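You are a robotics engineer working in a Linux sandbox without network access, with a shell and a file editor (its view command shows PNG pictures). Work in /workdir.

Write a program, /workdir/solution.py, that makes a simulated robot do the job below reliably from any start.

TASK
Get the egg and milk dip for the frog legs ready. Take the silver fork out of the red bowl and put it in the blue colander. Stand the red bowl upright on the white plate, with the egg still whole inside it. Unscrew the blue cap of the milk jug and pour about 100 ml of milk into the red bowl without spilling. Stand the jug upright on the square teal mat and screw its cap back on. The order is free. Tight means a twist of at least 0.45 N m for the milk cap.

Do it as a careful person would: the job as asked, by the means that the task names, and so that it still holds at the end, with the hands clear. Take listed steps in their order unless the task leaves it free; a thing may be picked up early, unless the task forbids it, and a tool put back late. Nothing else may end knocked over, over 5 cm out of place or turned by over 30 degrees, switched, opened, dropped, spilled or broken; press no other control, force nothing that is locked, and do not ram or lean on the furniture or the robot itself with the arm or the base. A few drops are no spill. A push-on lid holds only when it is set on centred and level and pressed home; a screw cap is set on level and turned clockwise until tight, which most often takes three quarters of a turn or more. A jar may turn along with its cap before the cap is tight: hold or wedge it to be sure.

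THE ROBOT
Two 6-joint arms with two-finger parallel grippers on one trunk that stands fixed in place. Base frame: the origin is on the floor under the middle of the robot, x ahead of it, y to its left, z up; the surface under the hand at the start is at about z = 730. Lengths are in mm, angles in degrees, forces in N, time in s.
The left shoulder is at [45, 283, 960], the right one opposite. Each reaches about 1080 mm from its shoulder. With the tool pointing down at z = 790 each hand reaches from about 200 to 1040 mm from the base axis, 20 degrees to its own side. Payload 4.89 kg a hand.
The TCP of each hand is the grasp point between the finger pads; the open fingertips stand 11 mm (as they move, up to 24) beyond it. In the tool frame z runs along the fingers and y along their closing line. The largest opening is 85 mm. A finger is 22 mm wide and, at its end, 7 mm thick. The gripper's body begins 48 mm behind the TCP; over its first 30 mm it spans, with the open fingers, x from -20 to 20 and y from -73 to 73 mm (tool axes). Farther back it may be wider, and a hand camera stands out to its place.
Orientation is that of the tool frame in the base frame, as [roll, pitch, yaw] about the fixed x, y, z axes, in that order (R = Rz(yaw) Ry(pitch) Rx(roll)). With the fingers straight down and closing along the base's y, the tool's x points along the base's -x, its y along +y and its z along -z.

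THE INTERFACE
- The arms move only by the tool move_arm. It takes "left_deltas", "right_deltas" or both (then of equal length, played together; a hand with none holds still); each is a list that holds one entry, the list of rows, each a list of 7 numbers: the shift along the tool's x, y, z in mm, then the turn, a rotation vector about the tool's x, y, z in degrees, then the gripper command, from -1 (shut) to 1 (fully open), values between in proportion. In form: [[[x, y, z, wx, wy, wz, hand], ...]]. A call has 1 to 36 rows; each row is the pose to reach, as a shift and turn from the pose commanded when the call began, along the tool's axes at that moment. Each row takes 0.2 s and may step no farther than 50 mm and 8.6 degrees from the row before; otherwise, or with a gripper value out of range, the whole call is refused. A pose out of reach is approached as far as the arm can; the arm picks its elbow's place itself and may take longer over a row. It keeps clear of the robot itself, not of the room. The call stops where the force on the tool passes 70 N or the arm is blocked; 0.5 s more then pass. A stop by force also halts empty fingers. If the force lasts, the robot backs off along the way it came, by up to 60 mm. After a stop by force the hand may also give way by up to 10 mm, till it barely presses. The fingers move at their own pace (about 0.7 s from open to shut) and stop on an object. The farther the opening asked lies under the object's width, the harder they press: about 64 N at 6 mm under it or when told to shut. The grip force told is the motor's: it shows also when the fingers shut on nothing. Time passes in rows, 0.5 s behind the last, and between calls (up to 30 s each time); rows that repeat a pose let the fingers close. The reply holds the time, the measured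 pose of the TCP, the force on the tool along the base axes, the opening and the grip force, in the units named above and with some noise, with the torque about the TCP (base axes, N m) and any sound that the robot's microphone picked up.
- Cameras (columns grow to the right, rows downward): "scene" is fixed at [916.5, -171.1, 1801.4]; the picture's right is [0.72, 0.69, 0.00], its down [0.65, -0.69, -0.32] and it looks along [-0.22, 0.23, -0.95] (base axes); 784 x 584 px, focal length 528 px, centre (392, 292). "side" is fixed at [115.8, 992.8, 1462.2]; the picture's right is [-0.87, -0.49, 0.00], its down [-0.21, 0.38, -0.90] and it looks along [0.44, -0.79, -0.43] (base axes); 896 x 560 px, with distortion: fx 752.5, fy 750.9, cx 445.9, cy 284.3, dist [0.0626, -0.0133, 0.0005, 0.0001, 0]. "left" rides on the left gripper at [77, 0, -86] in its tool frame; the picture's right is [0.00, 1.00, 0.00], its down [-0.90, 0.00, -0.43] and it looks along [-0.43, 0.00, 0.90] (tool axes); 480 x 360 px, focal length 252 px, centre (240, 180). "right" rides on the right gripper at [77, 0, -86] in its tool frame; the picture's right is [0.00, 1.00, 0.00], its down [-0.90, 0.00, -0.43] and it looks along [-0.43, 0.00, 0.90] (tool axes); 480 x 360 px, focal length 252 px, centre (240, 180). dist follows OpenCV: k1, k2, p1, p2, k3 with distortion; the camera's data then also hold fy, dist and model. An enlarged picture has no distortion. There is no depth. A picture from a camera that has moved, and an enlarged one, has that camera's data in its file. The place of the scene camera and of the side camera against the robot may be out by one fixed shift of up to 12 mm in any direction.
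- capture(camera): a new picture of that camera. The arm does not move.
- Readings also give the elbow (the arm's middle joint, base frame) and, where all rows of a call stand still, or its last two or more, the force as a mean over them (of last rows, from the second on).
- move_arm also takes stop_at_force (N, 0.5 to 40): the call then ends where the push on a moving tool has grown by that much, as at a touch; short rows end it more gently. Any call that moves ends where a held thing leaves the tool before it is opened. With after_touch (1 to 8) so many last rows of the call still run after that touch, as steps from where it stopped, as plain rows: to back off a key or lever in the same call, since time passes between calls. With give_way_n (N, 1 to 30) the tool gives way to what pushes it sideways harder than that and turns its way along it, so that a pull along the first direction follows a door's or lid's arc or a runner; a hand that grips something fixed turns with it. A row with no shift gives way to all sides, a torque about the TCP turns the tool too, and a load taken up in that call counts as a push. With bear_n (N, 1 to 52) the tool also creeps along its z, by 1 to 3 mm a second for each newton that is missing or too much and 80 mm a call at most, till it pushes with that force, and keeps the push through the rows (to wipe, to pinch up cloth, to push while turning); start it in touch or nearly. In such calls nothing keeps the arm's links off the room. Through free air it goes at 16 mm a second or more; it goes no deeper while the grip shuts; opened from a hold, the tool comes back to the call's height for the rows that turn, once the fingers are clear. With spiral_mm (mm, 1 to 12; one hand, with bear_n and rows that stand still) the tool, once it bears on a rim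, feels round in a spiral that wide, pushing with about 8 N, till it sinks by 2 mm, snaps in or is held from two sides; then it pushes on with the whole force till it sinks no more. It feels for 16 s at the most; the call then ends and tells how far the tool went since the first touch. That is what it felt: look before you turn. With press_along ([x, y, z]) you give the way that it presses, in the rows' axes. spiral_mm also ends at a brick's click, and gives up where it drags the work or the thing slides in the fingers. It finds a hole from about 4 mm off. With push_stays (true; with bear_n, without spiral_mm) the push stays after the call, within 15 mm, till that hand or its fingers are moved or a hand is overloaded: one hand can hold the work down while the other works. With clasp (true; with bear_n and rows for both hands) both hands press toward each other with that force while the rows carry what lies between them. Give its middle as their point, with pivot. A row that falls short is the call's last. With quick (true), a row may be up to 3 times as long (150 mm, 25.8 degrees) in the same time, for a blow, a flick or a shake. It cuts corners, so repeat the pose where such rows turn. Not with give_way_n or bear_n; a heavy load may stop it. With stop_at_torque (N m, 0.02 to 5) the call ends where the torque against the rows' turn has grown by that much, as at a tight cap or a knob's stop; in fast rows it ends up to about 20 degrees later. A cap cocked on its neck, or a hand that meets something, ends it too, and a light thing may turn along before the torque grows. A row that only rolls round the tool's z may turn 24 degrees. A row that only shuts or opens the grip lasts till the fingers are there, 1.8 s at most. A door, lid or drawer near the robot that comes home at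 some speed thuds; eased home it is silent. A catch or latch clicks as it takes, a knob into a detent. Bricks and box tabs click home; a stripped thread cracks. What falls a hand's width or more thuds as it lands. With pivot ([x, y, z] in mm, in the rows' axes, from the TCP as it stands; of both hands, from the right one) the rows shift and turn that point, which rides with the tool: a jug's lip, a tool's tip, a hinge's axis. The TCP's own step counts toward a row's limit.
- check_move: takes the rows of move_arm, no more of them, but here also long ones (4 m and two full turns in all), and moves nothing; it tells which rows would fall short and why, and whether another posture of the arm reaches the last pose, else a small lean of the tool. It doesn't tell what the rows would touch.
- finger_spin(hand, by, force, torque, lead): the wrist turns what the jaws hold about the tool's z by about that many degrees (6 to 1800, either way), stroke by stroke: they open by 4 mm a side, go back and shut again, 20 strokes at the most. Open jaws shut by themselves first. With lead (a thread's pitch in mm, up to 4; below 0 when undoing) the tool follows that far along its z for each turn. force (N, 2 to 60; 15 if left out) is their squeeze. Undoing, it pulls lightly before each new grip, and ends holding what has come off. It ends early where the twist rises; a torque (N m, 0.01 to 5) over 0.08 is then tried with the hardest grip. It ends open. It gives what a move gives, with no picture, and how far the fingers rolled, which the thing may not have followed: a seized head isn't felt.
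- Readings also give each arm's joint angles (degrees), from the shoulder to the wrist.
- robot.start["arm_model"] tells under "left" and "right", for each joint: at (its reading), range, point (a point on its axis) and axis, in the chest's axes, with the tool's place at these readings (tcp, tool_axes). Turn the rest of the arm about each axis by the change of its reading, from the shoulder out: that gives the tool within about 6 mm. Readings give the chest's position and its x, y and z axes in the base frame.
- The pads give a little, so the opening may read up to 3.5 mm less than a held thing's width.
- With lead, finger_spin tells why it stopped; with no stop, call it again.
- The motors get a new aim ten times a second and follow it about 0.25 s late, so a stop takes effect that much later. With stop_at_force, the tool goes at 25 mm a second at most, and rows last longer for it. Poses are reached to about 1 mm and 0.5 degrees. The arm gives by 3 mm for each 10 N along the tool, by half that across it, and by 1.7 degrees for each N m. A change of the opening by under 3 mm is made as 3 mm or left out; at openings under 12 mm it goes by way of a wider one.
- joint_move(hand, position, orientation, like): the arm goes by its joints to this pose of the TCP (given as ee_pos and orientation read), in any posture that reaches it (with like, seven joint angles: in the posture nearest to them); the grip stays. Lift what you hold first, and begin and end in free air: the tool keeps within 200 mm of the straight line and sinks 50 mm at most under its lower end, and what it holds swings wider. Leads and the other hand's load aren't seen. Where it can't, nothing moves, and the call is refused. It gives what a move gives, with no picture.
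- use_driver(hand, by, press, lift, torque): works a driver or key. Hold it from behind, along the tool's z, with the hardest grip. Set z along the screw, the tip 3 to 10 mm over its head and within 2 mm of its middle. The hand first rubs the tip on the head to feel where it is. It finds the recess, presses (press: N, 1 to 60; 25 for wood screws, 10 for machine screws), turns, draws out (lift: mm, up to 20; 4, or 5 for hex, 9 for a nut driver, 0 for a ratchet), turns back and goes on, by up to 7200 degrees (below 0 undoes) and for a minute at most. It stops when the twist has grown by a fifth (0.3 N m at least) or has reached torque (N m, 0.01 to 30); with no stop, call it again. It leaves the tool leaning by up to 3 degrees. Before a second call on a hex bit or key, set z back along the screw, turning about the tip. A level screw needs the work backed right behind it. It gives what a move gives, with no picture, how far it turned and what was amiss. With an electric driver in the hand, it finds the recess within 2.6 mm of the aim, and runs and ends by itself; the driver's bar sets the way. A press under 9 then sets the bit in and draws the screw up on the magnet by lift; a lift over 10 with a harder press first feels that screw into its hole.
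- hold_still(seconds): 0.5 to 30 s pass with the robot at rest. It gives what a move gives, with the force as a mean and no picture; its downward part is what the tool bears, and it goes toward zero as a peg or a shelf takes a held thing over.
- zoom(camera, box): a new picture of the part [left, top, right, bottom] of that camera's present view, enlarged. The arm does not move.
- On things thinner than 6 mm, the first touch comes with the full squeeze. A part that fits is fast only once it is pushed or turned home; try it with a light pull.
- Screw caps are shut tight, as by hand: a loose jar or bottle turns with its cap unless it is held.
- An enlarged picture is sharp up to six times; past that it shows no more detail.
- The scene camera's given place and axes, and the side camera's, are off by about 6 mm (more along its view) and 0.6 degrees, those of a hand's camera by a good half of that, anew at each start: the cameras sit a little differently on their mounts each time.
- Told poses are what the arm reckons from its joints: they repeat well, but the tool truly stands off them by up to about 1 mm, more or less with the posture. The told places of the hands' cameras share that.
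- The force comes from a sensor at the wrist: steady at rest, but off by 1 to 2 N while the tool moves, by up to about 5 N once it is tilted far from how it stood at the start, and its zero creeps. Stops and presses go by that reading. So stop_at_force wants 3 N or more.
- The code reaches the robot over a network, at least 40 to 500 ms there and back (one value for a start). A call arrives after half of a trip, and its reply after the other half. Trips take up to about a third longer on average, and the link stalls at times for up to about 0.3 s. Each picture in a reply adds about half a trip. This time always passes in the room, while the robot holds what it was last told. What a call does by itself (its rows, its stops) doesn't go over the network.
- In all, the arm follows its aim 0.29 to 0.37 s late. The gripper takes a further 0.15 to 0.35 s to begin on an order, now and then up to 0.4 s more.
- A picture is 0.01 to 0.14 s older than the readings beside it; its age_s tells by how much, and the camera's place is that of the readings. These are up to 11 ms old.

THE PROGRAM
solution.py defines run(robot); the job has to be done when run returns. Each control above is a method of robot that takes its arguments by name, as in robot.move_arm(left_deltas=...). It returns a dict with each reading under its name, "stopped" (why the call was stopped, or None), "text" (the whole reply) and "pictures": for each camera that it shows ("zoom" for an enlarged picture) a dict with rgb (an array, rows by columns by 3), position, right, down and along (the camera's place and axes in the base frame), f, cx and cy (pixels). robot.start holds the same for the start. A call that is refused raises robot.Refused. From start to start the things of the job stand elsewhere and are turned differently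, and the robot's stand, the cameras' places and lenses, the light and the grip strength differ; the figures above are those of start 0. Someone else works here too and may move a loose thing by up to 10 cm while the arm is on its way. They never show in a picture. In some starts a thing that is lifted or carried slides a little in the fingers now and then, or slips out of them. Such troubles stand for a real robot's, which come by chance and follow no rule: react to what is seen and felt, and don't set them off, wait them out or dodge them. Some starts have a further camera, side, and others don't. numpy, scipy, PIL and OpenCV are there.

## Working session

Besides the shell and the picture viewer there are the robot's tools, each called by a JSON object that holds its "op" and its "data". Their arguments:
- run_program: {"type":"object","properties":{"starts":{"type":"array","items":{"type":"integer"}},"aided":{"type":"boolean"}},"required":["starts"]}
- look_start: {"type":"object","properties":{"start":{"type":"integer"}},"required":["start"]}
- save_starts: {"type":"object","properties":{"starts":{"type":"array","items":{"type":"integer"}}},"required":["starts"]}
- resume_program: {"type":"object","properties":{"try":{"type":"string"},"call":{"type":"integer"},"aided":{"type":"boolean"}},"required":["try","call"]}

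Start 0 reads:
time: 0.0
left_ee_pos: [508.2, 236.1, 1166.1]
left_orientation: [180.0, 0.0, 180.0]
left_ft_force: [0.0, 0.0, 0.0]
left_moment: [0.0, 0.0, 0.0]
left_grip_width: 85.1
left_gripper_force: 0.2
left_joint angles: [6.2, -3.4, 0.0, 89.9, 86.5, 90.0, 6.2]
left_elbow: [34.1, 416.0, 1384.2]
right_ee_pos: [567.5, -285.6, 1177.1]
right_orientation: [180.0, 0.1, 179.9]
right_ft_force: [0.0, 0.0, 0.0]
right_moment: [0.0, 0.0, 0.0]
right_grip_width: 85.1
right_gripper_force: 0.0
right_joint angles: [0.1, 2.3, 0.0, 82.7, 85.1, 90.0, 0.1]
right_elbow: [77.0, -413.0, 1384.8]
chest position: [-0.1, -0.3, 960.1]
chest axes: [[1.0, -0.0002, 0.0], [0.0002, 1.0, 0.0], [0.0, 0.0, 1.0]]
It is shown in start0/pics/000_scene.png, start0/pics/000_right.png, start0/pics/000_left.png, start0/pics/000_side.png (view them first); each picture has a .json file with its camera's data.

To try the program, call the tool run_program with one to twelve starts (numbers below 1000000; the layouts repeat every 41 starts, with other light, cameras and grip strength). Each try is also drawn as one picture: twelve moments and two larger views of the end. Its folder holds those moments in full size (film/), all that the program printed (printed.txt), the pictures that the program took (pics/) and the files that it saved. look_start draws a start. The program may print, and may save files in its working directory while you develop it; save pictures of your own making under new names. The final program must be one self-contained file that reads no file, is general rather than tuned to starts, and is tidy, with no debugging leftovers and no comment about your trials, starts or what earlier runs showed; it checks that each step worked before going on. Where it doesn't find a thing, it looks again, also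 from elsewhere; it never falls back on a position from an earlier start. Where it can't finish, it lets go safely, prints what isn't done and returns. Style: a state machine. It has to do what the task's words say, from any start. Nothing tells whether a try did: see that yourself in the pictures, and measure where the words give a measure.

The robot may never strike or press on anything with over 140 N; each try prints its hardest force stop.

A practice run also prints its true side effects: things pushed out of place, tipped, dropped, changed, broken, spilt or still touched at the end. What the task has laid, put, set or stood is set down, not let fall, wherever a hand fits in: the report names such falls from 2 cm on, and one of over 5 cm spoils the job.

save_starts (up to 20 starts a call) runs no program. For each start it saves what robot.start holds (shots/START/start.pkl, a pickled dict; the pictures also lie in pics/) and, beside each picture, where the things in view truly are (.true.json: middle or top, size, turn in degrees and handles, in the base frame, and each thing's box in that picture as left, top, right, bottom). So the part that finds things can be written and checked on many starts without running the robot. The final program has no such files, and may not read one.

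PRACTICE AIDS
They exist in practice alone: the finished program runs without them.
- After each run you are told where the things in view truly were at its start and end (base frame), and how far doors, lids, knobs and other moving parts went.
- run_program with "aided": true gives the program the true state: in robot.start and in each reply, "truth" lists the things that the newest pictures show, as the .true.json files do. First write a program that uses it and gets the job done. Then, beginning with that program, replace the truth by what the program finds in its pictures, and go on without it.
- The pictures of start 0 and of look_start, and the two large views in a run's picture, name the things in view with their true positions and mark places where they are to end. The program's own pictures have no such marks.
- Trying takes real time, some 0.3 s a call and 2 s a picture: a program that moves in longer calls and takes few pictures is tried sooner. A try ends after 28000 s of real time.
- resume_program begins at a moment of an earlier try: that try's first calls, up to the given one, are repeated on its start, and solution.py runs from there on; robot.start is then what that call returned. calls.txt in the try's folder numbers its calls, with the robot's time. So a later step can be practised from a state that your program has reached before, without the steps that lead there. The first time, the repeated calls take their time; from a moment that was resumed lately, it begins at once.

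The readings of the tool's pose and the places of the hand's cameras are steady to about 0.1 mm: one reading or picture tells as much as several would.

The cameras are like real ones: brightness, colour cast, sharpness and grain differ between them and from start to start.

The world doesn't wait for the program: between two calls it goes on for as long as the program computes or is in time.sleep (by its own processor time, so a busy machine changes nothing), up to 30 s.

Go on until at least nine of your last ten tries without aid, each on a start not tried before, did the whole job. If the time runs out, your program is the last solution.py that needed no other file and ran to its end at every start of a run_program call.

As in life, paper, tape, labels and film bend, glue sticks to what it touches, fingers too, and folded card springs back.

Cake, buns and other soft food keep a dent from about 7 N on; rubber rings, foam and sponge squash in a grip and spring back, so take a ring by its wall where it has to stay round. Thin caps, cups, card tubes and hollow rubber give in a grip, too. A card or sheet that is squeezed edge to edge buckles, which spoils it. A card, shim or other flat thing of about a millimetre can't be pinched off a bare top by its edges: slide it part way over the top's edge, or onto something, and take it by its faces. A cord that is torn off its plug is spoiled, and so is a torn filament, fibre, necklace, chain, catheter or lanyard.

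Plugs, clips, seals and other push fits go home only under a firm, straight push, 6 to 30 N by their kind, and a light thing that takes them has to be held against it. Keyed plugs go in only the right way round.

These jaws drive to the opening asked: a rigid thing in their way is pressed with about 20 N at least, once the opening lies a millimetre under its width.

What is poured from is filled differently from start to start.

```bash
cd /workdir; ls -laR . | head -50; cat start0/pics/*.json; nproc; free -g; python3 -V; pip list 2>/dev/null
```

```text
.:
total 16
drwxr-xr-x  4 agent agent 4096 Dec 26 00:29 .
drwxr-xr-x 22 root  root  4096 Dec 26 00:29 ..
drwxr-xr-x  2 agent agent 4096 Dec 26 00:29 pics
drwxr-xr-x  3 agent agent 4096 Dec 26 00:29 start0

./pics:
total 8
drwxr-xr-x 2 agent agent 4096 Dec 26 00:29 .
drwxr-xr-x 4 agent agent 4096 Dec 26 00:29 ..

./start0:
total 12
drwxr-xr-x 3 agent agent 4096 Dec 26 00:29 .
drwxr-xr-x 4 agent agent 4096 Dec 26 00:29 ..
drwxr-xr-x 2 agent agent 4096 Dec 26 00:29 pics

./start0/pics:
total 2044
drwxr-xr-x 2 agent agent   4096 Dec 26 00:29 .
drwxr-xr-x 3 agent agent   4096 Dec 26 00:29 ..
-rw-r--r-- 1 agent agent    195 Jan  1  1970 000_left.json
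-rw-r--r-- 1 agent agent 262232 Jan  1  1970 000_left.png
-rw-r--r-- 1 agent agent    196 Jan  1  1970 000_right.json
-rw-r--r-- 1 agent agent 288825 Jan  1  1970 000_right.png
-rw-r--r-- 1 agent agent    196 Jan  1  1970 000_scene.json
-rw-r--r-- 1 agent agent 777459 Jan  1  1970 000_scene.png
-rw-r--r-- 1 agent agent    272 Jan  1  1970 000_side.json
-rw-r--r-- 1 agent agent 731656 Jan  1  1970 000_side.png
{"position": [430.3, 235.6, 1251.4], "right": [-0.0001, 1.0, -0.0006], "down": [0.9027, 0.0003, 0.4303], "along": [0.4303, -0.0005, -0.9027], "f": 252.0, "cx": 240.0, "cy": 180.0, "age_s": 0.023}{"position": [490.8, -284.7, 1262.5], "right": [0.0008, 1.0, -0.0006], "down": [0.9021, -0.0006, 0.4315], "along": [0.4315, -0.0008, -0.9021], "f": 252.0, "cx": 240.0, "cy": 180.0, "age_s": 0.017}{"position": [916.5, -171.1, 1801.4], "right": [0.7235, 0.6904, 0.0], "down": [0.6544, -0.6858, -0.3185], "along": [-0.2199, 0.2304, -0.9479], "f": 527.6, "cx": 392.0, "cy": 292.0, "age_s": 0.098}{"position": [115.8, 992.8, 1462.2], "right": [-0.8727, -0.4882, 0.0], "down": [-0.2114, 0.378, -0.9014], "along": [0.44, -0.7866, -0.4331], "f": 752.5, "cx": 445.9, "cy": 284.3, "fy": 750.9, "dist": [0.0626, -0.0133, 0.0005, 0.0001, 0], "model": "radial", "age_s": 0.048}2
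               total        used        free      shared  buff/cache   available
Mem:               3           0           3           0           0           3
Swap:              0           0           0
Python 3.13.15
```

View /workdir/start0/pics/000_scene.png

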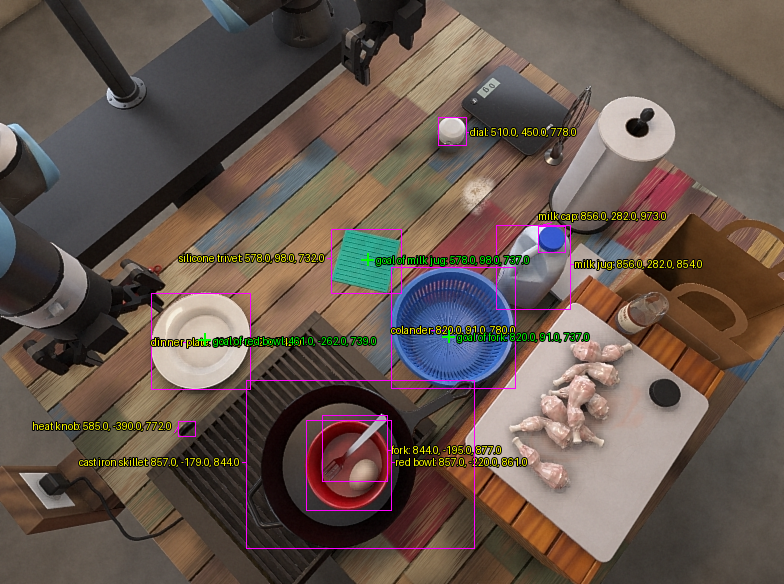

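View /workdir/start0/pics/000_right.png

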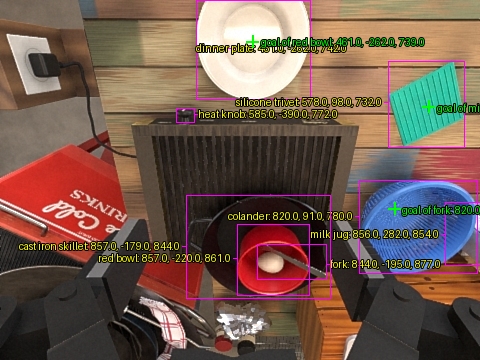

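View /workdir/start0/pics/000_left.png

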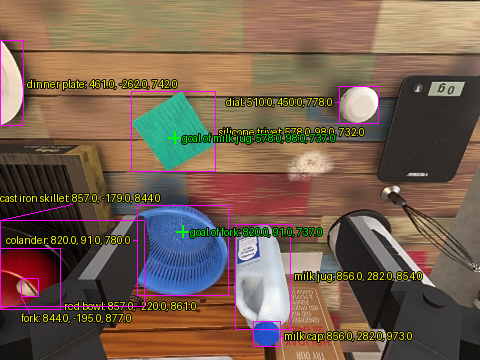

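View /workdir/start0/pics/000_side.png

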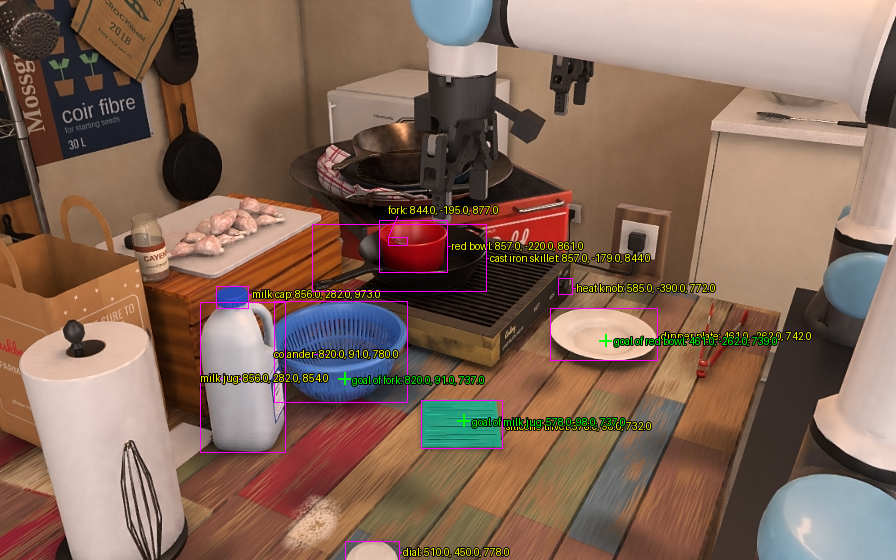

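{"op": "save_starts", "data": {"starts": [0,1,2,3,4,5,6,7,8,9,10,11,12,13,14,15,16,17,18,19]}}

```text
shots/0: start.pkl, pics/000_scene.true.json, pics/000_right.true.json, pics/000_left.true.json, pics/000_side.true.json
shots/1: start.pkl, pics/000_scene.true.json, pics/000_right.true.json, pics/000_left.true.json, pics/000_side.true.json
shots/2: start.pkl, pics/000_scene.true.json, pics/000_right.true.json, pics/000_left.true.json, pics/000_side.true.json
shots/3: start.pkl, pics/000_scene.true.json, pics/000_right.true.json, pics/000_left.true.json, pics/000_side.true.json
shots/4: start.pkl, pics/000_scene.true.json, pics/000_right.true.json, pics/000_left.true.json, pics/000_side.true.json
shots/5: start.pkl, pics/000_scene.true.json, pics/000_right.true.json, pics/000_left.true.json, pics/000_side.true.json
shots/6: start.pkl, pics/000_scene.true.json, pics/000_right.true.json, pics/000_left.true.json, pics/000_side.true.json
shots/7: start.pkl, pics/000_scene.true.json, pics/000_right.true.json, pics/000_left.true.json, pics/000_side.true.json
shots/8: start.pkl, pics/000_scene.true.json, pics/000_right.true.json, pics/000_left.true.json, pics/000_side.true.json
shots/9: start.pkl, pics/000_scene.true.json, pics/000_right.true.json, pics/000_left.true.json, pics/000_side.true.json
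shots/10: start.pkl, pics/000_scene.true.json, pics/000_right.true.json, pics/000_left.true.json, pics/000_side.true.json
shots/11: start.pkl, pics/000_scene.true.json, pics/000_right.true.json, pics/000_left.true.json, pics/000_side.true.json
shots/12: start.pkl, pics/000_scene.true.json, pics/000_right.true.json, pics/000_left.true.json, pics/000_side.true.json
shots/13: start.pkl, pics/000_scene.true.json, pics/000_right.true.json, pics/000_left.true.json, pics/000_side.true.json
shots/14: start.pkl, pics/000_scene.true.json, pics/000_right.true.json, pics/000_left.true.json, pics/000_side.true.json
shots/15: start.pkl, pics/000_scene.true.json, pics/000_right.true.json, pics/000_left.true.json, pics/000_side.true.json
shots/16: start.pkl, pics/000_scene.true.json, pics/000_right.true.json, pics/000_left.true.json, pics/000_side.true.json
shots/17: start.pkl, pics/000_scene.true.json, pics/000_right.true.json, pics/000_left.true.json, pics/000_side.true.json
shots/18: start.pkl, pics/000_scene.true.json, pics/000_right.true.json, pics/000_left.true.json, pics/000_side.true.json
shots/19: start.pkl, pics/000_scene.true.json, pics/000_right.true.json, pics/000_left.true.json, pics/000_side.true.json
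```

```bash
cd /workdir; ls shots/0 shots/0/pics shots/1/pics; cat shots/0/pics/000_scene.true.json; echo; python3 -c "
import pickle
s=pickle.load(open('shots/0/start.pkl','rb'))
for k,v in s.items():
    if k=='pictures':
        for c,p in v.items(): print(c,{kk:(vv if kk!='rgb' else vv.shape) for kk,vv in p.items()})
    else: print(k,repr(v))
import numpy,scipy,cv2,PIL; print(numpy.__version__,scipy.__version__,cv2.__version__)
"; which gcc g++ cc; python3 -c "import torch" ; python3 -c "import matplotlib"; python3 -c "import sklearn"; python3 -c "import numba"
```

```text
shots/0:
pics
start.pkl

shots/0/pics:
000_left.json
000_left.png
000_left.true.json
000_right.json
000_right.png
000_right.true.json
000_scene.json
000_scene.png
000_scene.true.json
000_side.json
000_side.png
000_side.true.json

shots/1/pics:
000_left.json
000_left.png
000_left.true.json
000_right.json
000_right.png
000_right.true.json
000_scene.json
000_scene.png
000_scene.true.json
000_side.json
000_side.png
000_side.true.json
{"time_s": 0.0, "things": [{"name": "fork", "centre": [844.0, -195.0, 877.0], "size": [167.0, 22.0, 2.0], "yaw": 85.0, "tilt": 34, "foot_top_z": [829.0, 924.0], "box": [322, 415, 387, 481]}, {"name": "colander", "centre": [820.0, 91.0, 780.0], "size": [234.0, 228.0, 100.0], "yaw": -90.0, "tilt": 0, "foot_top_z": [730.0, 830.0], "box": [391, 267, 515, 388]}, {"name": "red bowl", "centre": [857.0, -220.0, 861.0], "size": [138.0, 135.0, 77.0], "yaw": -90.0, "tilt": 0, "foot_top_z": [823.0, 900.0], "box": [306, 420, 391, 510]}, {"name": "dinner plate", "centre": [461.0, -262.0, 742.0], "size": [200.0, 197.0, 25.0], "yaw": -167.0, "tilt": 0, "foot_top_z": [730.0, 755.0], "box": [151, 293, 250, 389]}, {"name": "milk jug", "centre": [856.0, 282.0, 854.0], "size": [96.0, 96.0,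 248.0], "yaw": -66.0, "tilt": 0, "foot_top_z": [730.0, 978.0], "box": [496, 225, 570, 309]}, {"name": "silicone trivet", "centre": [578.0, 98.0, 732.0], "size": [125.0, 125.0, 4.0], "yaw": 120.0, "tilt": 0, "foot_top_z": [730.0, 734.0], "box": [331, 229, 401, 293]}, {"name": "milk cap", "centre": [856.0, 282.0, 973.0], "size": [43.0, 43.0, 15.0], "yaw": -66.0, "tilt": 0, "foot_top_z": [966.0, 981.0], "box": [538, 226, 565, 252]}, {"name": "heat knob", "centre": [585.0, -390.0, 772.0], "handles": [[581.0, -390.0, 772.0]], "moves": "turns", "axis": [1.0, 0.0, 0.0], "pivot": [600.0, -390.0, 772.0], "now": 0.0, "shut_open": [0.0, 240.0], "box": [178, 421, 195, 436]}, {"name": "dial", "centre": [510.0, 450.0, 778.0], "moves": "turns", "axis": [0.0, 0.0, -1.0], "pivot": [510.0, 450.0, 769.0], "now": 0.0, "shut_open": [0.0, 355.0], "box": [438, 117, 466, 145]}, {"name": "cast iron skillet", "centre": [857.0, -179.0, 844.0], "size": [440.0, 262.0, 52.0], "yaw": 73.0, "tilt": 0, "foot_top_z": [818.0, 870.0], "box": [246, 380, 474, 548]}]}
stopped None
text 'time: 0.0\nleft_ee_pos: [508.2, 236.1, 1166.1]\nleft_orientation: [180.0, 0.0, 180.0]\nleft_ft_force: [0.0, 0.0, 0.0]\nleft_moment: [0.0, 0.0, 0.0]\nleft_grip_width: 85.1\nleft_gripper_force: 0.2\nleft_joint angles: [6.2, -3.4, 0.0, 89.9, 86.5, 90.0, 6.2]\nleft_elbow: [34.1, 416.0, 1384.2]\nright_ee_pos: [567.5, -285.6, 1177.1]\nright_orientation: [180.0, 0.1, 179.9]\nright_ft_force: [0.0, 0.0, 0.0]\nright_moment: [0.0, 0.0, 0.0]\nright_grip_width: 85.1\nright_gripper_force: 0.0\nright_joint angles: [0.1, 2.3, 0.0, 82.7, 85.1, 90.0, 0.1]\nright_elbow: [77.0, -413.0, 1384.8]\nchest position: [-0.1, -0.3, 960.1]\nchest axes: [[1.0, -0.0002, 0.0], [0.0002, 1.0, 0.0], [0.0, 0.0, 1.0]]'
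time 0.0
left_ee_pos [508.2, 236.1, 1166.1]
left_orientation [180.0, 0.0, 180.0]
left_ft_force [0.0, 0.0, 0.0]
left_moment [0.0, 0.0, 0.0]
left_grip_width 85.1
left_gripper_force 0.2
left_joint angles [6.2, -3.4, 0.0, 89.9, 86.5, 90.0, 6.2]
left_elbow [34.1, 416.0, 1384.2]
right_ee_pos [567.5, -285.6, 1177.1]
right_orientation [180.0, 0.1, 179.9]
right_ft_force [0.0, 0.0, 0.0]
right_moment [0.0, 0.0, 0.0]
right_grip_width 85.1
right_gripper_force 0.0
right_joint angles [0.1, 2.3, 0.0, 82.7, 85.1, 90.0, 0.1]
right_elbow [77.0, -413.0, 1384.8]
chest position [-0.1, -0.3, 960.1]
chest axes [[1.0, -0.0002, 0.0], [0.0002, 1.0, 0.0], [0.0, 0.0, 1.0]]
scene {'position': array([ 916.5, -171.1, 1801.4]), 'right': array([0.7235, 0.6904, 0.    ]), 'down': array([ 0.6544, -0.6858, -0.3185]), 'along': array([-0.2199,  0.2304, -0.9479]), 'f': 527.6, 'cx': 392.0, 'cy': 292.0, 'age_s': 0.098, 'rgb': (584, 784, 3)}
right {'position': array([ 490.8, -284.7, 1262.5]), 'right': array([ 8.e-04,  1.e+00, -6.e-04]), 'down': array([ 9.021e-01, -6.000e-04,  4.315e-01]), 'along': array([ 4.315e-01, -8.000e-04, -9.021e-01]), 'f': 252.0, 'cx': 240.0, 'cy': 180.0, 'age_s': 0.017, 'rgb': (360, 480, 3)}
left {'position': array([ 430.3,  235.6, 1251.4]), 'right': array([-1.e-04,  1.e+00, -6.e-04]), 'down': array([9.027e-01, 3.000e-04, 4.303e-01]), 'along': array([ 4.303e-01, -5.000e-04, -9.027e-01]), 'f': 252.0, 'cx': 240.0, 'cy': 180.0, 'age_s': 0.023, 'rgb': (360, 480, 3)}
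side {'position': array([ 115.8,  992.8, 1462.2]), 'right': array([-0.8727, -0.4882,  0.    ]), 'down': array([-0.2114,  0.378 , -0.9014]), 'along': array([ 0.44  , -0.7866, -0.4331]), 'f': 752.5, 'cx': 445.9, 'cy': 284.3, 'fy': 750.9, 'dist': array([ 0.0626, -0.0133,  0.0005,  0.0001,  0.    ]), 'model': 'radial', 'age_s': 0.048, 'rgb': (560, 896, 3)}
arm_model {'left': {'at': [6.24, -3.44, 0.0, 89.94, 86.48, 90.0, 6.23], 'range': [[-170.0, 170.0], [-95.0, 112.0], [0.0, 0.0], [2.0, 164.0], [-66.0, 273.0], [-170.0, 170.0], [-175.0, 175.0]], 'point': [[60.0, 420.0, 0.0], [45.0, 282.8, 0.0], [45.0, 282.8, 0.0], [33.9, 415.8, 424.2], [422.9, 373.3, 448.2], [409.1, 247.1, 448.2], [508.4, 236.2, 348.1]], 'axis': [[0.0, 0.0, -1.0], [0.1086, 0.9941, 0.0], [0.0, 0.0, 0.0], [0.1086, 0.9941, 0.0], [-0.1086, -0.9941, 0.0], [0.9941, -0.1086, -0.0004], [0.0004, 0.0, 1.0]], 'slides': [False, False, False, False, False, False, False], 'tcp': [508.4, 236.2, 206.1], 'tool_axes': [[-1.0, 0.0001, 0.0004], [0.0001, 1.0, 0.0], [-0.0004, 0.0, -1.0]]}, 'right': {'at': [0.06, 2.28, 0.0, 82.73, 85.08, 90.0, 0.13], 'range': [[-170.0, 170.0], [-95.0, 112.0], [0.0, 0.0], [2.0, 164.0], [-66.0, 273.0], [-170.0, 170.0], [-175.0, 175.0]], 'point': [[60.0, -420.0, 0.0], [59.9, -282.0, 0.0], [59.9, -282.0, 0.0], [76.9, -413.0, 424.7], [467.4, -412.6, 458.8], [467.3, -285.6, 458.8], [567.4, -285.5, 358.9]], 'axis': [[0.0, 0.0, 1.0], [-0.0011, 1.0, 0.0], [0.0, 0.0, 0.0], [-0.0011, 1.0, 0.0], [0.0011, -1.0, 0.0], [-1.0, -0.0011, -0.0013], [0.0013, 0.0, -1.0]], 'slides': [False, False, False, False, False, False, False], 'tcp': [567.6, -285.4, 216.8], 'tool_axes': [[-1.0, 0.0011, -0.0013], [0.0011, 1.0, 0.0], [0.0013, 0.0, -1.0]]}}
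2.3.5 1.16.1 4.12.0which: no gcc in (/usr/local/sbin:/usr/local/bin:/usr/sbin:/usr/bin:/sbin:/bin)
which: no g++ in (/usr/local/sbin:/usr/local/bin:/usr/sbin:/usr/bin:/sbin:/bin)
which: no cc in (/usr/local/sbin:/usr/local/bin:/usr/sbin:/usr/bin:/sbin:/bin)
Traceback (most recent call last):
  File "<string>", line 1, in <module>
    import torch
ModuleNotFoundError: No module named 'torch'
Traceback (most recent call last):
  File "<string>", line 1, in <module>
    import matplotlib
ModuleNotFoundError: No module named 'matplotlib'
Traceback (most recent call last):
  File "<string>", line 1, in <module>
    import sklearn
ModuleNotFoundError: No module named 'sklearn'
Traceback (most recent call last):
  File "<string>", line 1, in <module>
    import numba
ModuleNotFoundError: No module named 'numba'
```

{"op": "save_starts", "data": {"starts": [20,21,22,23,24,25,26,27,28,29,30,31,32,33,34,35,36,37,38,39]}}

```text
shots/20: start.pkl, pics/000_scene.true.json, pics/000_right.true.json, pics/000_left.true.json, pics/000_side.true.json
shots/21: start.pkl, pics/000_scene.true.json, pics/000_right.true.json, pics/000_left.true.json, pics/000_side.true.json
shots/22: start.pkl, pics/000_scene.true.json, pics/000_right.true.json, pics/000_left.true.json, pics/000_side.true.json
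shots/23: start.pkl, pics/000_scene.true.json, pics/000_right.true.json, pics/000_left.true.json, pics/000_side.true.json
shots/24: start.pkl, pics/000_scene.true.json, pics/000_right.true.json, pics/000_left.true.json, pics/000_side.true.json
shots/25: start.pkl, pics/000_scene.true.json, pics/000_right.true.json, pics/000_left.true.json, pics/000_side.true.json
shots/26: start.pkl, pics/000_scene.true.json, pics/000_right.true.json, pics/000_left.true.json, pics/000_side.true.json
shots/27: start.pkl, pics/000_scene.true.json, pics/000_right.true.json, pics/000_left.true.json, pics/000_side.true.json
shots/28: start.pkl, pics/000_scene.true.json, pics/000_right.true.json, pics/000_left.true.json, pics/000_side.true.json
shots/29: start.pkl, pics/000_scene.true.json, pics/000_right.true.json, pics/000_left.true.json, pics/000_side.true.json
shots/30: start.pkl, pics/000_scene.true.json, pics/000_right.true.json, pics/000_left.true.json, pics/000_side.true.json
shots/31: start.pkl, pics/000_scene.true.json, pics/000_right.true.json, pics/000_left.true.json, pics/000_side.true.json
shots/32: start.pkl, pics/000_scene.true.json, pics/000_right.true.json, pics/000_left.true.json, pics/000_side.true.json
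shots/33: start.pkl, pics/000_scene.true.json, pics/000_right.true.json, pics/000_left.true.json, pics/000_side.true.json
shots/34: start.pkl, pics/000_scene.true.json, pics/000_right.true.json, pics/000_left.true.json, pics/000_side.true.json
shots/35: start.pkl, pics/000_scene.true.json, pics/000_right.true.json, pics/000_left.true.json, pics/000_side.true.json
shots/36: start.pkl, pics/000_scene.true.json, pics/000_right.true.json, pics/000_left.true.json, pics/000_side.true.json
shots/37: start.pkl, pics/000_scene.true.json, pics/000_right.true.json, pics/000_left.true.json, pics/000_side.true.json
shots/38: start.pkl, pics/000_scene.true.json, pics/000_right.true.json, pics/000_left.true.json, pics/000_side.true.json
shots/39: start.pkl, pics/000_scene.true.json, pics/000_right.true.json, pics/000_left.true.json, pics/000_side.true.json
```

```bash
cd /workdir; mkdir -p dev v; cat > dev/common.py <<'E'
import pickle, json, numpy as np, cv2, os
def load(s):
    return pickle.load(open(f'/workdir/shots/{s}/start.pkl','rb'))
def truth(s):
    T={}
    for c in ['scene','left','right','side']:
        p=f'/workdir/shots/{s}/pics/000_{c}.true.json'
        if os.path.exists(p):
            for t in json.load(open(p))['things']:
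                T.setdefault(t['name'],t)
    return T
def sheet(ims,cols,path,scale=1):
    h=max(i.shape[0] for i in ims); w=max(i.shape[1] for i in ims)
    rows=(len(ims)+cols-1)//cols
    S=np.zeros((rows*h,cols*w,3),np.uint8)
    for k,i in enumerate(ims):
        S[k//cols*h:k//cols*h+i.shape[0],k%cols*w:k%cols*w+i.shape[1]]=i
    if scale!=1: S=cv2.resize(S,None,fx=scale,fy=scale,interpolation=cv2.INTER_AREA if scale<1 else cv2.INTER_CUBIC)
    cv2.imwrite(path,S[:,:,::-1])
E
cd dev; python3 -c "
from common import *
for s in range(20):
    S=load(s);T=truth(s)
    print(s,list(S['pictures']),S['left_ee_pos'],S['right_ee_pos'],S['chest position'],S['pictures']['scene']['position'])
    for n,t in T.items():
        if 'size' in t: print('    ',n,t['centre'],t['size'],t['yaw'],t['tilt'],t['foot_top_z'])
" | head -100
python3 -c "
from common import *
sheet([load(s)['pictures']['scene']['rgb'] for s in range(1,7)],3,'../v/a.png',0.85)
sheet([load(s)['pictures']['scene']['rgb'] for s in range(7,13)],3,'../v/b.png',0.85)
"
```

```text
0 ['scene', 'right', 'left', 'side'] [508.2, 236.1, 1166.1] [567.5, -285.6, 1177.1] [-0.1, -0.3, 960.1] [ 916.5 -171.1 1801.4]
     fork [844.0, -195.0, 877.0] [167.0, 22.0, 2.0] 85.0 34 [829.0, 924.0]
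     colander [820.0, 91.0, 780.0] [234.0, 228.0, 100.0] -90.0 0 [730.0, 830.0]
     red bowl [857.0, -220.0, 861.0] [138.0, 135.0, 77.0] -90.0 0 [823.0, 900.0]
     dinner plate [461.0, -262.0, 742.0] [200.0, 197.0, 25.0] -167.0 0 [730.0, 755.0]
     milk jug [856.0, 282.0, 854.0] [96.0, 96.0, 248.0] -66.0 0 [730.0, 978.0]
     silicone trivet [578.0, 98.0, 732.0] [125.0, 125.0, 4.0] 120.0 0 [730.0, 734.0]
     milk cap [856.0, 282.0, 973.0] [43.0, 43.0, 15.0] -66.0 0 [966.0, 981.0]
     cast iron skillet [857.0, -179.0, 844.0] [440.0, 262.0, 52.0] 73.0 0 [818.0, 870.0]
1 ['scene', 'right', 'left', 'side'] [513.5, 222.9, 1201.1] [510.4, -232.7, 1155.7] [0.1, 0.1, 960.0] [ 887.2 -277.  1828.8]
     fork [894.0, -295.0, 877.0] [167.0, 22.0, 2.0] 85.0 34 [829.0, 924.0]
     colander [870.0, -9.0, 780.0] [234.0, 228.0, 100.0] -90.0 0 [730.0, 830.0]
     red bowl [907.0, -320.0, 861.0] [138.0, 135.0, 77.0] -90.0 0 [823.0, 900.0]
     dinner plate [416.0, 60.0, 742.0] [200.0, 197.0, 25.0] -12.0 0 [730.0, 755.0]
     milk jug [906.0, 182.0, 854.0] [96.0, 96.0, 248.0] -66.0 0 [730.0, 978.0]
     silicone trivet [662.0, 110.0, 732.0] [125.0, 125.0, 4.0] -80.0 0 [730.0, 734.0]
2 ['scene', 'right', 'left', 'side'] [480.4, 288.4, 1236.2] [528.8, -186.0, 1135.0] [0.2, -0.1, 960.0] [ 748.7   14.  1881.3]
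     fork [845.0, -195.0, 877.0] [167.0, 22.0, 2.0] 85.0 34 [829.0, 924.0]
     colander [820.0, 91.0, 780.0] [234.0, 228.0, 100.0] -90.0 0 [730.0, 830.0]
     red bowl [857.0, -220.0, 861.0] [138.0, 135.0, 77.0] -90.0 0 [823.0, 900.0]
     dinner plate [360.0, 152.0, 742.0] [200.0, 197.0, 25.0] -74.0 0 [730.0, 755.0]
     milk jug [856.0, 282.0, 854.0] [96.0, 96.0, 248.0] -66.0 0 [730.0, 978.0]
     silicone trivet [576.0, 60.0, 732.0] [125.0, 125.0, 4.0] -17.0 0 [730.0, 734.0]
     cast iron skillet [857.0, -179.0, 844.0] [440.0, 262.0, 52.0] 73.0 0 [818.0, 870.0]
     hot plate [770.0, -275.0, 774.0] [420.0, 339.0, 88.0] -90.0 0 [730.0, 818.0]
3 ['scene', 'right', 'left', 'side'] [529.8, 183.4, 1169.9] [505.6, -240.8, 1235.1] [-0.0, -0.1, 959.9] [ 999.8   13.2 1825.9]
     fork [945.0, -345.0, 877.0] [167.0, 22.0, 2.0] 85.0 34 [829.0, 924.0]
     colander [920.0, -59.0, 780.0] [234.0, 228.0, 100.0] -90.0 0 [730.0, 830.0]
     red bowl [957.0, -370.0, 861.0] [138.0, 135.0, 77.0] -90.0 0 [823.0, 900.0]
     dinner plate [466.0, -193.0, 742.0] [200.0, 197.0, 25.0] 53.0 0 [730.0, 755.0]
     milk jug [956.0, 132.0, 854.0] [96.0, 96.0, 248.0] -66.0 0 [730.0, 978.0]
     silicone trivet [611.0, 33.0, 732.0] [125.0, 125.0, 4.0] 171.0 0 [730.0, 734.0]
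     kitchen timer [610.0, 300.0, 747.0] [62.0, 62.0, 34.0] -90.0 0 [730.0, 764.0]
4 ['scene', 'right', 'left', 'side'] [527.8, 189.3, 1166.2] [593.6, -291.4, 1162.5] [0.2, 0.1, 960.0] [ 914.3 -200.8 2205.4]
     fork [894.0, -295.0, 877.0] [167.0, 22.0, 2.0] 85.0 34 [829.0, 924.0]
     colander [870.0, -9.0, 780.0] [234.0, 228.0, 100.0] -90.0 0 [730.0, 830.0]
     red bowl [907.0, -320.0, 861.0] [138.0, 135.0, 77.0] -90.0 0 [823.0, 900.0]
     dinner plate [371.0, -207.0, 742.0] [200.0, 197.0, 25.0] -91.0 0 [730.0, 755.0]
     milk jug [906.0, 182.0, 854.0] [96.0, 96.0, 248.0] -66.0 0 [730.0, 978.0]
     silicone trivet [535.0, 186.0, 732.0] [125.0, 125.0, 4.0] 99.0 0 [730.0, 734.0]
     milk cap [906.0, 182.0, 973.0] [43.0, 43.0, 15.0] -66.0 0 [966.0, 981.0]
     cast iron skillet [907.0, -279.0, 844.0] [440.0, 262.0, 52.0] 73.0 0 [818.0, 870.0]
     kitchen timer [560.0, 350.0, 747.0] [62.0, 62.0, 34.0] -90.0 0 [730.0, 764.0]
5 ['scene', 'right', 'left', 'side'] [517.6, 215.4, 1212.7] [514.8, -221.0, 1188.3] [-0.0, 0.1, 959.9] [ 493.1   79.4 1909.3]
     fork [844.0, -245.0, 877.0] [167.0, 22.0, 2.0] 85.0 34 [829.0, 924.0]
     colander [820.0, 41.0, 780.0] [234.0, 228.0, 100.0] -90.0 0 [730.0, 830.0]
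     red bowl [857.0, -270.0, 861.0] [138.0, 135.0, 77.0] -90.0 0 [823.0, 900.0]
     dinner plate [427.0, -144.0, 742.0] [200.0, 197.0, 25.0] -7.0 0 [730.0, 755.0]
     milk jug [856.0, 232.0, 854.0] [96.0, 96.0, 248.0] -66.0 0 [730.0, 978.0]
     silicone trivet [397.0, 162.0, 732.0] [125.0, 125.0, 4.0] 37.0 0 [730.0, 734.0]
     milk cap [856.0, 232.0, 973.0] [43.0, 43.0, 15.0] -66.0 0 [966.0, 981.0]
6 ['scene', 'right', 'left', 'side'] [494.9, 263.1, 1210.8] [495.9, -260.8, 1188.7] [0.1, 0.0, 960.1] [ 713.3  -16.2 1867.6]
     fork [844.0, -245.0, 877.0] [167.0, 22.0, 2.0] 85.0 34 [829.0, 924.0]
     colander [820.0, 41.0, 780.0] [234.0, 228.0, 100.0] -90.0 0 [730.0, 830.0]
     red bowl [857.0, -270.0, 861.0] [138.0, 135.0, 77.0] -90.0 0 [823.0, 900.0]
     dinner plate [368.0, -95.0, 742.0] [200.0, 197.0, 25.0] -93.0 0 [730.0, 755.0]
     milk jug [856.0, 232.0, 854.0] [96.0, 96.0, 248.0] -66.0 0 [730.0, 978.0]
     silicone trivet [588.0, 153.0, 732.0] [125.0, 125.0, 4.0] -12.0 0 [730.0, 734.0]
     milk cap [856.0, 232.0, 973.0] [43.0, 43.0, 15.0] -66.0 0 [966.0, 981.0]
7 ['scene', 'right', 'left', 'side'] [525.4, 195.6, 1194.9] [514.5, -222.6, 1205.6] [0.0, -0.1, 960.0] [ 479.     3.7 1907.5]
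     fork [844.0, -245.0, 877.0] [167.0, 22.0, 2.0] 85.0 34 [829.0, 924.0]
     colander [820.0, 41.0, 780.0] [234.0, 228.0, 100.0] -90.0 0 [730.0, 830.0]
     red bowl [857.0, -270.0, 861.0] [138.0, 135.0, 77.0] -90.0 0 [823.0, 900.0]
     dinner plate [372.0, -43.0, 742.0] [200.0, 197.0, 25.0] 170.0 0 [730.0, 755.0]
     milk jug [856.0, 232.0, 854.0] [96.0, 96.0, 248.0] -66.0 0 [730.0, 978.0]
     silicone trivet [412.0, 198.0, 732.0] [125.0, 125.0, 4.0] -123.0 0 [730.0, 734.0]
     milk cap [856.0, 232.0, 973.0] [43.0, 43.0, 15.0] -66.0 0 [966.0, 981.0]
8 ['scene', 'right', 'left', 'side'] [567.9, 230.5, 1151.1] [476.8, -295.0, 1235.6] [-0.0, 0.1, 959.8] [ 731.3  -51.3 1911. ]
     fork [895.0, -345.0, 877.0] [167.0, 22.0, 2.0] 85.0 34 [829.0, 924.0]
     colander [870.0, -59.0, 780.0] [234.0, 228.0, 100.0] -90.0 0 [730.0, 830.0]
     red bowl [907.0, -370.0, 861.0] [138.0, 135.0, 77.0] -90.0 0 [823.0, 900.0]
     dinner plate [474.0, -121.0, 742.0] [200.0, 197.0, 25.0] -112.0 0 [730.0, 755.0]
     milk jug [906.0, 132.0, 854.0] [96.0, 96.0, 248.0] -66.0 0 [730.0, 978.0]
     silicone trivet [709.0, 223.0, 732.0] [125.0, 125.0, 4.0] -125.0 0 [730.0, 734.0]
     milk cap [906.0, 132.0, 973.0] [43.0, 43.0, 15.0] -66.0 0 [966.0, 981.0]
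     kitchen timer [560.0, 300.0, 747.0] [62.0, 62.0, 34.0] -90.0 0 [730.0, 764.0]
     standing whisk [765.0, 434.0, 851.0] [44.0, 44.0, 242.0] -90.0 0 [730.0, 971.0]
     paper towel roll [887.0, 377.0, 880.0] [134.0, 127.0, 279.0] -90.0 0 [741.0, 1020.0]
9 ['scene', 'right', 'left', 'side'] [501.0, 251.4, 1142.2] [515.0, -221.4, 1166.6] [-0.1, -0.0, 959.9] [ 779.  -237.6 1895.6]
     fork [894.0, -245.0, 877.0] [167.0, 22.0, 2.0] 85.0 34 [829.0, 924.0]
     colander [870.0, 41.0, 780.0] [234.0, 228.0, 100.0] -90.0 0 [730.0, 830.0]
     red bowl [907.0, -270.0, 861.0] [138.0, 135.0, 77.0] -90.0 0 [823.0, 900.0]
     dinner plate [433.0, -73.0, 742.0] [200.0, 197.0, 25.0] 87.0 0 [730.0, 755.0]
     milk jug [906.0, 232.0, 854.0] [96.0, 96.0, 248.0] -66.0 0 [730.0, 978.0]
     silicone trivet [366.0, 206.0, 732.0] [125.0, 125.0, 4.0] -168.0 0 [730.0, 734.0]
     kitchen timer [560.0, 400.0, 747.0] [62.0, 62.0, 34.0] -90.0 0 [730.0, 764.0]
     milk cap [906.0, 232.0, 973.0] [43.0, 43.0, 15.0] -66.0 0 [966.0, 981.0]
10 ['scene', 'right', 'left', 'side'] [472.2, 301.9, 1226.0] [451.9, -143.2, 1225.4] [-0.1, 0.0, 960.1] [ 752.4  257.3 1825.9]
     fork [844.0, -145.0, 877.0] [167.0, 22.0, 2.0] 85.0 34 [829.0, 924.0]
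     colander [820.0, 141.0, 780.0] [234.0, 228.0, 100.0] -90.0 0 [730.0, 830.0]
     red bowl [857.0, -170.0, 861.0] [138.0, 135.0, 77.0] -90.0 0 [823.0, 900.0]
     dinner plate [439.0, 30.0, 742.0] [200.0, 197.0, 25.0] 87.0 0 [730.0, 755.0]
     milk jug [856.0, 332.0, 854.0] [96.0, 96.0, 248.0] -66.0 0 [730.0, 978.0]
     silicone trivet [608.0, 228.0, 732.0] [125.0, 125.0, 4.0] -76.0 0 [730.0, 734.0]
11 ['scene', 'right', 'left', 'side'] [504.0, 245.7, 1215.4] [534.2, -172.2, 1172.0] [0.0, -0.0, 960.0] [ 826.2  132.8 1863.1]
     fork [845.0, -245.0, 877.0] [167.0, 22.0, 2.0] 85.0 34 [829.0, 924.0]
     colander [820.0, 41.0, 780.0] [234.0, 228.0, 100.0] -90.0 0 [730.0, 830.0]
     red bowl [857.0, -270.0, 861.0] [138.0, 135.0, 77.0] -90.0 0 [823.0, 900.0]
     dinner plate [376.0, -131.0, 742.0] [200.0, 197.0, 25.0] 89.0 0 [730.0, 755.0]
     milk jug [856.0, 232.0, 854.0] [96.0, 96.0, 248.0] -66.0 0 [730.0, 978.0]
```

{"op": "save_starts", "data": {"starts": [40,41,42,43,44,45,46,47,48,49,50,51,52,53,54,55,56,57,58,59]}}

```text
shots/40: start.pkl, pics/000_scene.true.json, pics/000_right.true.json, pics/000_left.true.json, pics/000_side.true.json
shots/41: start.pkl, pics/000_scene.true.json, pics/000_right.true.json, pics/000_left.true.json, pics/000_side.true.json
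shots/42: start.pkl, pics/000_scene.true.json, pics/000_right.true.json, pics/000_left.true.json, pics/000_side.true.json
shots/43: start.pkl, pics/000_scene.true.json, pics/000_right.true.json, pics/000_left.true.json, pics/000_side.true.json
shots/44: start.pkl, pics/000_scene.true.json, pics/000_right.true.json, pics/000_left.true.json, pics/000_side.true.json
shots/45: start.pkl, pics/000_scene.true.json, pics/000_right.true.json, pics/000_left.true.json, pics/000_side.true.json
shots/46: start.pkl, pics/000_scene.true.json, pics/000_right.true.json, pics/000_left.true.json, pics/000_side.true.json
shots/47: start.pkl, pics/000_scene.true.json, pics/000_right.true.json, pics/000_left.true.json, pics/000_side.true.json
shots/48: start.pkl, pics/000_scene.true.json, pics/000_right.true.json, pics/000_left.true.json, pics/000_side.true.json
shots/49: start.pkl, pics/000_scene.true.json, pics/000_right.true.json, pics/000_left.true.json, pics/000_side.true.json
shots/50: start.pkl, pics/000_scene.true.json, pics/000_right.true.json, pics/000_left.true.json, pics/000_side.true.json
shots/51: start.pkl, pics/000_scene.true.json, pics/000_right.true.json, pics/000_left.true.json, pics/000_side.true.json
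shots/52: start.pkl, pics/000_scene.true.json, pics/000_right.true.json, pics/000_left.true.json, pics/000_side.true.json
shots/53: start.pkl, pics/000_scene.true.json, pics/000_right.true.json, pics/000_left.true.json, pics/000_side.true.json
shots/54: start.pkl, pics/000_scene.true.json, pics/000_right.true.json, pics/000_left.true.json, pics/000_side.true.json
shots/55: start.pkl, pics/000_scene.true.json, pics/000_right.true.json, pics/000_left.true.json, pics/000_side.true.json
shots/56: start.pkl, pics/000_scene.true.json, pics/000_right.true.json, pics/000_left.true.json, pics/000_side.true.json
shots/57: start.pkl, pics/000_scene.true.json, pics/000_right.true.json, pics/000_left.true.json, pics/000_side.true.json
shots/58: start.pkl, pics/000_scene.true.json, pics/000_right.true.json, pics/000_left.true.json, pics/000_side.true.json
shots/59: start.pkl, pics/000_scene.true.json, pics/000_right.true.json, pics/000_left.true.json, pics/000_side.true.json
```

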